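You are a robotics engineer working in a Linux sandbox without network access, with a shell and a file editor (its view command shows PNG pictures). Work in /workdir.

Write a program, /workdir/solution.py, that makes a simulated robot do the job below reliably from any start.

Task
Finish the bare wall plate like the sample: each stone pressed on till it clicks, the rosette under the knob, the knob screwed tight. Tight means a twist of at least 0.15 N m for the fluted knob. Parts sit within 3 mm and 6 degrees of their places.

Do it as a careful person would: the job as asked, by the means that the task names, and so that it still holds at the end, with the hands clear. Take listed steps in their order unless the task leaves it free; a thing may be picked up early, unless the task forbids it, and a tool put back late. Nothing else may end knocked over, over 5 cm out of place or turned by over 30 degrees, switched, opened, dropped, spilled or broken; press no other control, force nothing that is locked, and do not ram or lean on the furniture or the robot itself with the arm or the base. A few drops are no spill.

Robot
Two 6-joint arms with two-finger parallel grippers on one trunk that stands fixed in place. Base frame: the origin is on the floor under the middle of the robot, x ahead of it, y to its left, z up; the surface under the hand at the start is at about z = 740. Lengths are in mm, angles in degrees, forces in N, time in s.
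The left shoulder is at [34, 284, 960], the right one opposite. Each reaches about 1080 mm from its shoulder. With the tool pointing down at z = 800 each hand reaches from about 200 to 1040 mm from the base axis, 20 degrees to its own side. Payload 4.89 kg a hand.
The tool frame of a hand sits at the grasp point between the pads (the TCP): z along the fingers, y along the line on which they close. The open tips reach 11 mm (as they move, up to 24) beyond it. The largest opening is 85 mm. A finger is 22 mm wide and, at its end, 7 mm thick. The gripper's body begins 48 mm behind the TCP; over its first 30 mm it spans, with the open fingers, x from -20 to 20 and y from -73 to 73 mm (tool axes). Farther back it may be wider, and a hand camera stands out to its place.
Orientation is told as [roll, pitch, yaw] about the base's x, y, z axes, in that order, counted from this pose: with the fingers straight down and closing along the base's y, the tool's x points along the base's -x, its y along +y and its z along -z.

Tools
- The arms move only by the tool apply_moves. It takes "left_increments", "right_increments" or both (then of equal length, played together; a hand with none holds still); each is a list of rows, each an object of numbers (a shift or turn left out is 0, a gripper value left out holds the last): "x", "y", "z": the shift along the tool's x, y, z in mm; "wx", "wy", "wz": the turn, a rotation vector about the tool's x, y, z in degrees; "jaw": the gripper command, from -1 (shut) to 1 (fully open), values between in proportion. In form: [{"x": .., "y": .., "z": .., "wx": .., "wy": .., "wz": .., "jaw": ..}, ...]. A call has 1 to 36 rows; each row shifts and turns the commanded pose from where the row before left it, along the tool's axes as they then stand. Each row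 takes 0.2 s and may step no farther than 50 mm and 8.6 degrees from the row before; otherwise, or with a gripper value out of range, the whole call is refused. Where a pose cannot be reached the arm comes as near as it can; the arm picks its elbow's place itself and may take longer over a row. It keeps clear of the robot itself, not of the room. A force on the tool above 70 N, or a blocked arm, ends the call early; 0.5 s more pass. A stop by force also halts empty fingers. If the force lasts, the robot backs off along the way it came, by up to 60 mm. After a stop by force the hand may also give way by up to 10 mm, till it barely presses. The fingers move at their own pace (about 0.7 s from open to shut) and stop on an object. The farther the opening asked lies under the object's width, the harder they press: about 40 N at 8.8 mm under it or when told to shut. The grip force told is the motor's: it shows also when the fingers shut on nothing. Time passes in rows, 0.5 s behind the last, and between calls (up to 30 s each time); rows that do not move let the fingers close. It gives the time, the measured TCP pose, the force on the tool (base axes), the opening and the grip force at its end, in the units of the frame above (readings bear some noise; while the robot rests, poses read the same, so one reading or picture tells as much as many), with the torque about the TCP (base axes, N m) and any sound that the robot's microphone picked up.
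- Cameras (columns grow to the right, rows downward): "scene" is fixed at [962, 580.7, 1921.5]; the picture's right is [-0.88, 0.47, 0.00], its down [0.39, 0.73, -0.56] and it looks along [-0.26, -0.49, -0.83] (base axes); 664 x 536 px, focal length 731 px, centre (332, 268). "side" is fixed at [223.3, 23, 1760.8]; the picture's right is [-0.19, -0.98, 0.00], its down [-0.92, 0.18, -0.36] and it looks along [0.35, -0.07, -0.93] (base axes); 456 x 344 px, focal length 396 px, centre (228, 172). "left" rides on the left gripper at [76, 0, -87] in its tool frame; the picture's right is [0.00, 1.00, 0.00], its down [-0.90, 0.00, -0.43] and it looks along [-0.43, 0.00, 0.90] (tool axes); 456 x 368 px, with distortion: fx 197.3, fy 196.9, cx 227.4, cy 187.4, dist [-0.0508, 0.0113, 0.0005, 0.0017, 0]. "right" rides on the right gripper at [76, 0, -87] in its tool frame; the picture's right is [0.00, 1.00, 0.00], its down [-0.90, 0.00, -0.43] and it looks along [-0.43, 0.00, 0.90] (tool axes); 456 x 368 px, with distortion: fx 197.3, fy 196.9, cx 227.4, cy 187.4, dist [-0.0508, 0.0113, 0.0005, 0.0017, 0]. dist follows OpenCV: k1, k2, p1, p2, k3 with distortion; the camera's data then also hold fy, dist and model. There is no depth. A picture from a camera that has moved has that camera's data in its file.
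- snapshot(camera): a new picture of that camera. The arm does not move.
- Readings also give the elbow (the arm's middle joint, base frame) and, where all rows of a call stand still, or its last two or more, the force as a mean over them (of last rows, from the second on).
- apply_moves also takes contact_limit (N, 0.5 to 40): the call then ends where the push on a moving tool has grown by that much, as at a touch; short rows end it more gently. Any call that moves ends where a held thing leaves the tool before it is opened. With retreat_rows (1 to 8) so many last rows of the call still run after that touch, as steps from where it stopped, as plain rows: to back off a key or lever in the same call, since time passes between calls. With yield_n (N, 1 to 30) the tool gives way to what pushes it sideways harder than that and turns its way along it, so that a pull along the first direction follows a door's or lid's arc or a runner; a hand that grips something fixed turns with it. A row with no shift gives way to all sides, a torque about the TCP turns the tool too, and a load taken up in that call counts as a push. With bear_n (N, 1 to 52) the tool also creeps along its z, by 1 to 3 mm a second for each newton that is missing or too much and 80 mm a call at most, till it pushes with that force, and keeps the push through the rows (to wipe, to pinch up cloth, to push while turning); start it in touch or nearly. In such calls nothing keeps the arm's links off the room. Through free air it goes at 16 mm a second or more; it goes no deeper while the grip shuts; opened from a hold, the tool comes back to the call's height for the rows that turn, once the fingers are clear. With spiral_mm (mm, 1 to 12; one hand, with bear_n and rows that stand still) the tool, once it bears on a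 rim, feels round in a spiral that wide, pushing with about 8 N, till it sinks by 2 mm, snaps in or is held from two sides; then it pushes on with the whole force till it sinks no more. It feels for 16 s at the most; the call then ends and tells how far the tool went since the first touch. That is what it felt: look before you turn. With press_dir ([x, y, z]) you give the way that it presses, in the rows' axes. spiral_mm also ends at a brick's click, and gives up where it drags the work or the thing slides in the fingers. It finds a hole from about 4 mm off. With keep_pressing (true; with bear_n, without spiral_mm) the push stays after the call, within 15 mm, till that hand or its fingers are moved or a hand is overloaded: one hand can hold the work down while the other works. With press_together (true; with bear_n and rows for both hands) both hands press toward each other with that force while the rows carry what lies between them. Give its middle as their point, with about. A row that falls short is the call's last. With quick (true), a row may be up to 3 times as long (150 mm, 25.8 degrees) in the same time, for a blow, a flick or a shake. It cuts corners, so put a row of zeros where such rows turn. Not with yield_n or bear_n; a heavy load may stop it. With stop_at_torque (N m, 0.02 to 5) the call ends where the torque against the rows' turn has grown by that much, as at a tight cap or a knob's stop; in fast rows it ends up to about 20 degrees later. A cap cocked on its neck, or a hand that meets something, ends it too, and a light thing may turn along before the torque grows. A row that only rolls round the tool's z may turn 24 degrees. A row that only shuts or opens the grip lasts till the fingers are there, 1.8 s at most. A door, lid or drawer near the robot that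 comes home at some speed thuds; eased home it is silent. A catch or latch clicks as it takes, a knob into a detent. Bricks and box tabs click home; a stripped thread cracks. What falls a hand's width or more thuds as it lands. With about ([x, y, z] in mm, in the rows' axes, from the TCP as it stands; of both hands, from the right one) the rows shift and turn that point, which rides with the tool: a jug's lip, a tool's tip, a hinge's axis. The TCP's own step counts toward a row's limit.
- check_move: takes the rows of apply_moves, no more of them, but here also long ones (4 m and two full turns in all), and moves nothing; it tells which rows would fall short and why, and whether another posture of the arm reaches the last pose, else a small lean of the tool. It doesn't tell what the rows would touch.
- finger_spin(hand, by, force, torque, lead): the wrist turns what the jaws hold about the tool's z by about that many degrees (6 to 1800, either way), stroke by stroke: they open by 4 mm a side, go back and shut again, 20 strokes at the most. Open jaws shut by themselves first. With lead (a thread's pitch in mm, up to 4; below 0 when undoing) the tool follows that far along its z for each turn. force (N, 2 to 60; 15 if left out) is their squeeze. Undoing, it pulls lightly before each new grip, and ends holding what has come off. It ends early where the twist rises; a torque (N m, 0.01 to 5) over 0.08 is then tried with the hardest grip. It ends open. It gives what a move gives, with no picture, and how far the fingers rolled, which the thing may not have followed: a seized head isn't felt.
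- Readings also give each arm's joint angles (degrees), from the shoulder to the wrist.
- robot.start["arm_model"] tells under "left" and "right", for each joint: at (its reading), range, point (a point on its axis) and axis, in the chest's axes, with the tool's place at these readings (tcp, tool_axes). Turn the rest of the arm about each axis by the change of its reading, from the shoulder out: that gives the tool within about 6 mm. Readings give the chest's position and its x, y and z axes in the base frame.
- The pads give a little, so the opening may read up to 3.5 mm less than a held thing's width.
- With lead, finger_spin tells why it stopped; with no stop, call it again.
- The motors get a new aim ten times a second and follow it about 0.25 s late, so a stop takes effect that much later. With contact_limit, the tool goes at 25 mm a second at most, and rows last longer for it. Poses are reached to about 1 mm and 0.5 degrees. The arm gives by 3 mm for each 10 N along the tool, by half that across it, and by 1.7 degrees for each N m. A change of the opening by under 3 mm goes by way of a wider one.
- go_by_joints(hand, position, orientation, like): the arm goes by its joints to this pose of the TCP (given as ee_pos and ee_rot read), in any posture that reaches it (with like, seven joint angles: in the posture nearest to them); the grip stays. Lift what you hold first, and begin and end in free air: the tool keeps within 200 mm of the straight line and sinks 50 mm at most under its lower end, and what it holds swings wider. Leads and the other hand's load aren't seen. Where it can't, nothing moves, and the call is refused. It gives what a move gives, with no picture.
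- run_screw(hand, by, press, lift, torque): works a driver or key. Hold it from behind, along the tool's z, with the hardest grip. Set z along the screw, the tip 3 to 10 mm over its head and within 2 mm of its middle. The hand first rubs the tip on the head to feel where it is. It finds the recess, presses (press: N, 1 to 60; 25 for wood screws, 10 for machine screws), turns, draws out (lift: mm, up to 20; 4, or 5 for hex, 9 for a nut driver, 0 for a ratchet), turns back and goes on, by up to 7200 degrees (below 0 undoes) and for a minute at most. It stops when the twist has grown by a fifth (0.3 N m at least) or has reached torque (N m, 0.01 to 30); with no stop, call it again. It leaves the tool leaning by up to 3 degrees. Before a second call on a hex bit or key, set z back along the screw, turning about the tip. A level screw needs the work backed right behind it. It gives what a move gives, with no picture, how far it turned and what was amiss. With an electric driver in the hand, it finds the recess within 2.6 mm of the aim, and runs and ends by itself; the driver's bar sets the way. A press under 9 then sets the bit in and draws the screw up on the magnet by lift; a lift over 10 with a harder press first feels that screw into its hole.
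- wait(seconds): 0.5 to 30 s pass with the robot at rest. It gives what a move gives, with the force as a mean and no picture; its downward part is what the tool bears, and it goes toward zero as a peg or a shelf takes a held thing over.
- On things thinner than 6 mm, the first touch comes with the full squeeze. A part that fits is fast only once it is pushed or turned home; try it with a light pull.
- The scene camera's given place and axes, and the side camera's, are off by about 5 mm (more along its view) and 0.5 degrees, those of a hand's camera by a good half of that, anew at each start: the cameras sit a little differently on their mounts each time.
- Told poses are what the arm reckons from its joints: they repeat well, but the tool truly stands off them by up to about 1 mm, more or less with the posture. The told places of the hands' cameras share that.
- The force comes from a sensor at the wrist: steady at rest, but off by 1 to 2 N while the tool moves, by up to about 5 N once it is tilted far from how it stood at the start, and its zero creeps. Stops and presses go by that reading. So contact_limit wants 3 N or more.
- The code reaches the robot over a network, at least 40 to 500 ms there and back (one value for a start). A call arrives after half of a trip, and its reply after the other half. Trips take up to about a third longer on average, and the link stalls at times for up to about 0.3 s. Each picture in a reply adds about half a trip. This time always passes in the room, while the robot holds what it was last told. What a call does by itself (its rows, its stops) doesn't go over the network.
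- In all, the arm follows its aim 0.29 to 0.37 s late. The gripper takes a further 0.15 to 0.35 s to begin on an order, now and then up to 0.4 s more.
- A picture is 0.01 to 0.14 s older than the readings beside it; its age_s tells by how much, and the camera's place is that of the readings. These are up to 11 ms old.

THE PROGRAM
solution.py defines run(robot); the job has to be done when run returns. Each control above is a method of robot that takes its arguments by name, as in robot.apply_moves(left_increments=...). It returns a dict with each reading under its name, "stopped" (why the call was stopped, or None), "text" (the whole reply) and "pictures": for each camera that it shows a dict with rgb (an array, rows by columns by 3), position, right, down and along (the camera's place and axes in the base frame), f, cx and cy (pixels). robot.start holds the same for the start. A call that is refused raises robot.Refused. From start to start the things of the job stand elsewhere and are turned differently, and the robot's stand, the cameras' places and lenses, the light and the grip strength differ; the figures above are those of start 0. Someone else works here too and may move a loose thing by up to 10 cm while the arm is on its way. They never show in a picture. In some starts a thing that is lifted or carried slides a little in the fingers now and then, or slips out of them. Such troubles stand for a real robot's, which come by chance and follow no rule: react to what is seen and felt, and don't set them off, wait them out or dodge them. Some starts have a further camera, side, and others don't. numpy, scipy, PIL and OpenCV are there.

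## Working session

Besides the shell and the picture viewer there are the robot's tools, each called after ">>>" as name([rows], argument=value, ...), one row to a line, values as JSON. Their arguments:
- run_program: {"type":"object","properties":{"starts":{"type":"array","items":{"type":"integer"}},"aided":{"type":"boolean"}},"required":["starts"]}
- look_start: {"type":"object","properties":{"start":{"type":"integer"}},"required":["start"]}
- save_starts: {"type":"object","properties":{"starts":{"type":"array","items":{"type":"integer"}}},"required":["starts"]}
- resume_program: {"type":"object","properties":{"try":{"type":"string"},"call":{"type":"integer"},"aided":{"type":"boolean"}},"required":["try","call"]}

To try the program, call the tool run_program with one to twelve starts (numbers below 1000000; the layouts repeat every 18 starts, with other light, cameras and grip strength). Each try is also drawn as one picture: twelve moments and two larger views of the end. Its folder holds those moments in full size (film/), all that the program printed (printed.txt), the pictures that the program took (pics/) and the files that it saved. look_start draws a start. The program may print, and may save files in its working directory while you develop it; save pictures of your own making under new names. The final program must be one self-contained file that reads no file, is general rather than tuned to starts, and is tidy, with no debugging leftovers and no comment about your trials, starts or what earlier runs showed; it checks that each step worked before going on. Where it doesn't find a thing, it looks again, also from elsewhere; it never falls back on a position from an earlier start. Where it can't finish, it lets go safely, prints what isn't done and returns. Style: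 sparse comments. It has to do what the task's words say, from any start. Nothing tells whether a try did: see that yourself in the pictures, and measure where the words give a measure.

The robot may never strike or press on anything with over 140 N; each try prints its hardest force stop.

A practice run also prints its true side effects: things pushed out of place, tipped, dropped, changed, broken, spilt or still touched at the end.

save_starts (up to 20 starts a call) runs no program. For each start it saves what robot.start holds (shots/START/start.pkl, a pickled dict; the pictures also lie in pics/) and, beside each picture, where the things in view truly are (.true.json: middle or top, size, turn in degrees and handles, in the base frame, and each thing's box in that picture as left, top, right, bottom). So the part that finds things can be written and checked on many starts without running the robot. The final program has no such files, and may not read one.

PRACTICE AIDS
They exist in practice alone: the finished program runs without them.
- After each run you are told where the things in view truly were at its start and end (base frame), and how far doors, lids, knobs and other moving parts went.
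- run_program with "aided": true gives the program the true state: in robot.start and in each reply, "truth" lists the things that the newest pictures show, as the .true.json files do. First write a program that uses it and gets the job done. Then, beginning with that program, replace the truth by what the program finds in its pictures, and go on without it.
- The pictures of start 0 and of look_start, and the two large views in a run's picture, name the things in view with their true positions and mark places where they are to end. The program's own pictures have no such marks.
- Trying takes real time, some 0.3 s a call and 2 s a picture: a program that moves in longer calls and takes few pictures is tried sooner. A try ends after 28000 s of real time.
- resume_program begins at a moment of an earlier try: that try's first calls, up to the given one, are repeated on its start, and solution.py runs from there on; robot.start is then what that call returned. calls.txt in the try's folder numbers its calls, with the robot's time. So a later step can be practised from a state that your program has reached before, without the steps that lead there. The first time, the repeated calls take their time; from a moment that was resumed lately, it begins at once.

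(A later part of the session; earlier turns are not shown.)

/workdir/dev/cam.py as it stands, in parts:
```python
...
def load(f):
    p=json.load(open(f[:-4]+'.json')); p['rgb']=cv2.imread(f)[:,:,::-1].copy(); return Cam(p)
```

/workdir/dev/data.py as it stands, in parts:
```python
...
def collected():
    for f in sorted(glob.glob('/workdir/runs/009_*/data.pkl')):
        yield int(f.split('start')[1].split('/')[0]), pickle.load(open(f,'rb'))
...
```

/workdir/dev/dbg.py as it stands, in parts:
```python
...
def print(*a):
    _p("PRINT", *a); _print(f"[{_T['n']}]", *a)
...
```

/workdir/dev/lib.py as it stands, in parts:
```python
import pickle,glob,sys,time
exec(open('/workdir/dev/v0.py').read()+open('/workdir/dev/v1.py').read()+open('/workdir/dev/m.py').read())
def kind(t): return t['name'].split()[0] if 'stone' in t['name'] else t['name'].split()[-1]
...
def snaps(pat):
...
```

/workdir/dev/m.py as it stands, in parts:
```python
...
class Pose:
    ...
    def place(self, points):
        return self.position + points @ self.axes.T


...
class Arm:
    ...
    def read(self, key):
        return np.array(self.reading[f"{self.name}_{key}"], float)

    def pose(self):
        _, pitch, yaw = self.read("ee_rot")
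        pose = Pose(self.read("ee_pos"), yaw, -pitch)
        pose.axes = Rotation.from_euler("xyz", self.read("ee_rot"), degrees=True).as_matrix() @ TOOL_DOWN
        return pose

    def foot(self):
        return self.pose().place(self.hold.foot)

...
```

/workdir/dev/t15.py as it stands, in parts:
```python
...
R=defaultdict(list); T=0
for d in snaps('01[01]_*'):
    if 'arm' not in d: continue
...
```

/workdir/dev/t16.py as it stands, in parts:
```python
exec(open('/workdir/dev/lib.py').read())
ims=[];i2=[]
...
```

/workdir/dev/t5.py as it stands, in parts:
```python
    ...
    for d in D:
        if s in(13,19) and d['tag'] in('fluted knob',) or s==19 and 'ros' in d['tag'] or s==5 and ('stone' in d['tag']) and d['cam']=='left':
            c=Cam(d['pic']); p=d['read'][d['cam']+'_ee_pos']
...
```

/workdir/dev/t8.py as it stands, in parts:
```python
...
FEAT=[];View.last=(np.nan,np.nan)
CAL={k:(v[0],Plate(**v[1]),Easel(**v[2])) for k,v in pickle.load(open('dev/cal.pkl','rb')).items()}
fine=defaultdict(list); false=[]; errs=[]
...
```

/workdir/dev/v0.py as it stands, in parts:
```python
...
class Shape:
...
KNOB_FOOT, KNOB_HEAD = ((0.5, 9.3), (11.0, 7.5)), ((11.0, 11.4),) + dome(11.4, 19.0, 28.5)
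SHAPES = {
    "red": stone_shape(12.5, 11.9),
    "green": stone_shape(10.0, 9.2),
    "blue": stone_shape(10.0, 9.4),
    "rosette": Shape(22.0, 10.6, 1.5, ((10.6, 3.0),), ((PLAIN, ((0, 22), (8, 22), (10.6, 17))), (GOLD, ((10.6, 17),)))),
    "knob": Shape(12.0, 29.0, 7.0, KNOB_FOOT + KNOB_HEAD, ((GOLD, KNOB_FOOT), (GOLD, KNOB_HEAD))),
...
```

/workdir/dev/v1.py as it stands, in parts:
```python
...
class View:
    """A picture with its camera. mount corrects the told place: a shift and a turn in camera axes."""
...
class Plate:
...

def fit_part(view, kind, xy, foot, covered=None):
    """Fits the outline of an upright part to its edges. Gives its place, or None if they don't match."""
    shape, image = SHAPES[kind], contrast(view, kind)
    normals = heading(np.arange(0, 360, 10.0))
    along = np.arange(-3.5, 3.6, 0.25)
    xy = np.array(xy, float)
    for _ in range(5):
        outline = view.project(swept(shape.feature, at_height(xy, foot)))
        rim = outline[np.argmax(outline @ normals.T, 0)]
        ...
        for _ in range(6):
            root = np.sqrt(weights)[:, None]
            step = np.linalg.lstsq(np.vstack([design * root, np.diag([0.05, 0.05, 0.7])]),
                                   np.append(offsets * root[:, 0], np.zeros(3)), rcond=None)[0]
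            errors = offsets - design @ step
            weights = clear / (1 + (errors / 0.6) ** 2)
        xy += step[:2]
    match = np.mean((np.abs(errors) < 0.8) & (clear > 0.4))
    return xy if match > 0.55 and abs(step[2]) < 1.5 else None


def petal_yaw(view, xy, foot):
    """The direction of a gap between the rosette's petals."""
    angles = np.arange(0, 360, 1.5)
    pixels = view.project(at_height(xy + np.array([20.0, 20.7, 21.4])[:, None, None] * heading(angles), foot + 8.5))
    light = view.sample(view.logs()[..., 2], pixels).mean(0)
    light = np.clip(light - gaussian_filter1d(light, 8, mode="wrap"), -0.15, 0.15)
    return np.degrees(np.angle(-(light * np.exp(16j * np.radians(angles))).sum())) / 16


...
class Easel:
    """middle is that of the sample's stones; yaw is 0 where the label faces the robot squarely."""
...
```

View /workdir/dev/a.png

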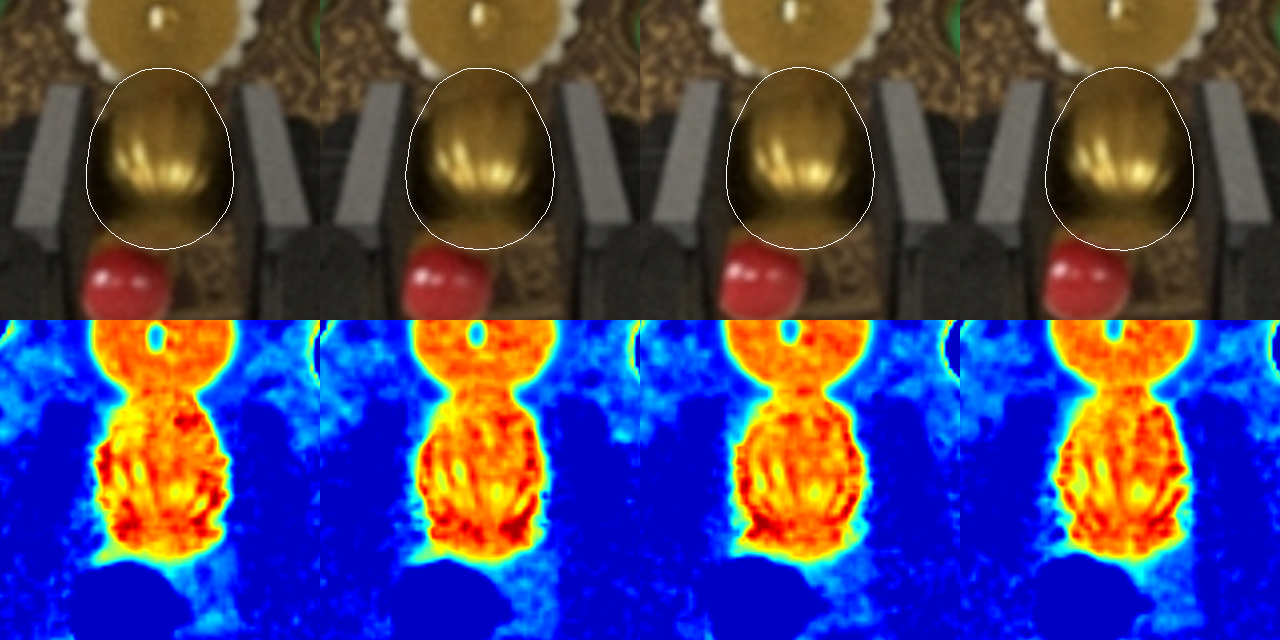

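```bash
cd /workdir; cat > dev/t17.py <<'E'
src=open('/workdir/dev/lib.py').read(); exec(src)
code=open('/workdir/dev/v1.py').read(); a=code.index('def fit_part'); b=code.index('def petal_yaw')
exec(code[a:b].replace("    return xy if match > 0.55 and abs(step[2]) < 1.5 else None","    return xy,match,step[2]"))
sys.path.insert(0,'dev'); from data import collected
CAL={k:(v[0],Plate(**v[1]),Easel(**v[2])) for k,v in pickle.load(open('dev/cal.pkl','rb')).items()}
V=[];H=[]
for d in snaps('01[01]_*'):
    if 'arm' not in d: continue
    a=d['arm']
    if a.hold and a.hold.kind=='knob' and d['who'][0]=='hover': H.append((d['view'],np.array([t for t in d['truth'] if 'knob' in t['name']][0]['centre'][:2])+[-0.7,0],a.foot()[2]))
    if d['who'][0]=='pick':
        p=a.pose().place(np.array([0,0,26.]))[:2]
        for t in d['truth']:
            if kind(t)=='knob' and np.linalg.norm(p-t['centre'][:2])<15: V.append((d['view'],np.array(t['centre'][:2]),d['plate']['table']))
for s,D in collected():
    for d in D:
        if d['tag']=='fluted knob':
            m,p,e=CAL[s,d['cam']]; t=[t for t in d['truth'] if t['name']==d['tag']][0]; V.append((View(d['pic'],m),np.array(t['centre'][:2]),p.table))
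for name,prof in dict(old=KNOB_FOOT+KNOB_HEAD,
   a=((0.5,9.6),(11,11.4),(17,11.4),(21,10.2),(24.5,7.3),(27,4),(28.5,0)),
   b=((0.5,9.8),(11,11.6),(16,11.6),(20,10.6),(24,7.4),(27,3.5),(28.5,0)),
   c=((0.0,10),(11,11.6),(16,11.6),(20,10.2),(24,6.8),(27,3),(28.5,0))).items():
    SHAPES['knob']=Shape(12,29,7,prof); R=[]
    for v,xy,z in V+H:
        f,m,sz=fit_part(v,'knob',xy+0.0,z); u=xy-v.origin[:2]; ang=np.degrees(np.arctan2(np.linalg.norm(u),v.origin[2]-z-14)); u/=np.linalg.norm(u)
        R.append((ang,(f-xy)@u,m,sz))
    R=np.array(R); T=R[:len(V)]
    print(name,[(len(w),w.mean(0).round(2).tolist()) for w in (T[T[:,0]<35],T[(T[:,0]>35)&(T[:,0]<62)],R[len(V):])])
E
python3 dev/t17.py
```

```text
old [(9, [27.07, -0.62, 0.94, -0.69]), (2, [52.24, -0.82, 0.92, -0.52]), (4, [36.05, -1.21, 0.51, -0.82])]
a [(9, [27.07, 0.23, 0.95, -0.25]), (2, [52.24, 0.63, 0.92, 0.23]), (4, [36.05, -0.14, 0.49, -0.31])]
b [(9, [27.07, 0.42, 0.95, -0.3]), (2, [52.24, 0.96, 0.86, 0.22]), (4, [36.05, 0.23, 0.47, -0.37])]
c [(9, [27.07, 0.86, 0.97, -0.3]), (2, [52.24, 1.65, 0.86, 0.2]), (4, [36.05, 0.79, 0.51, -0.3])]
```

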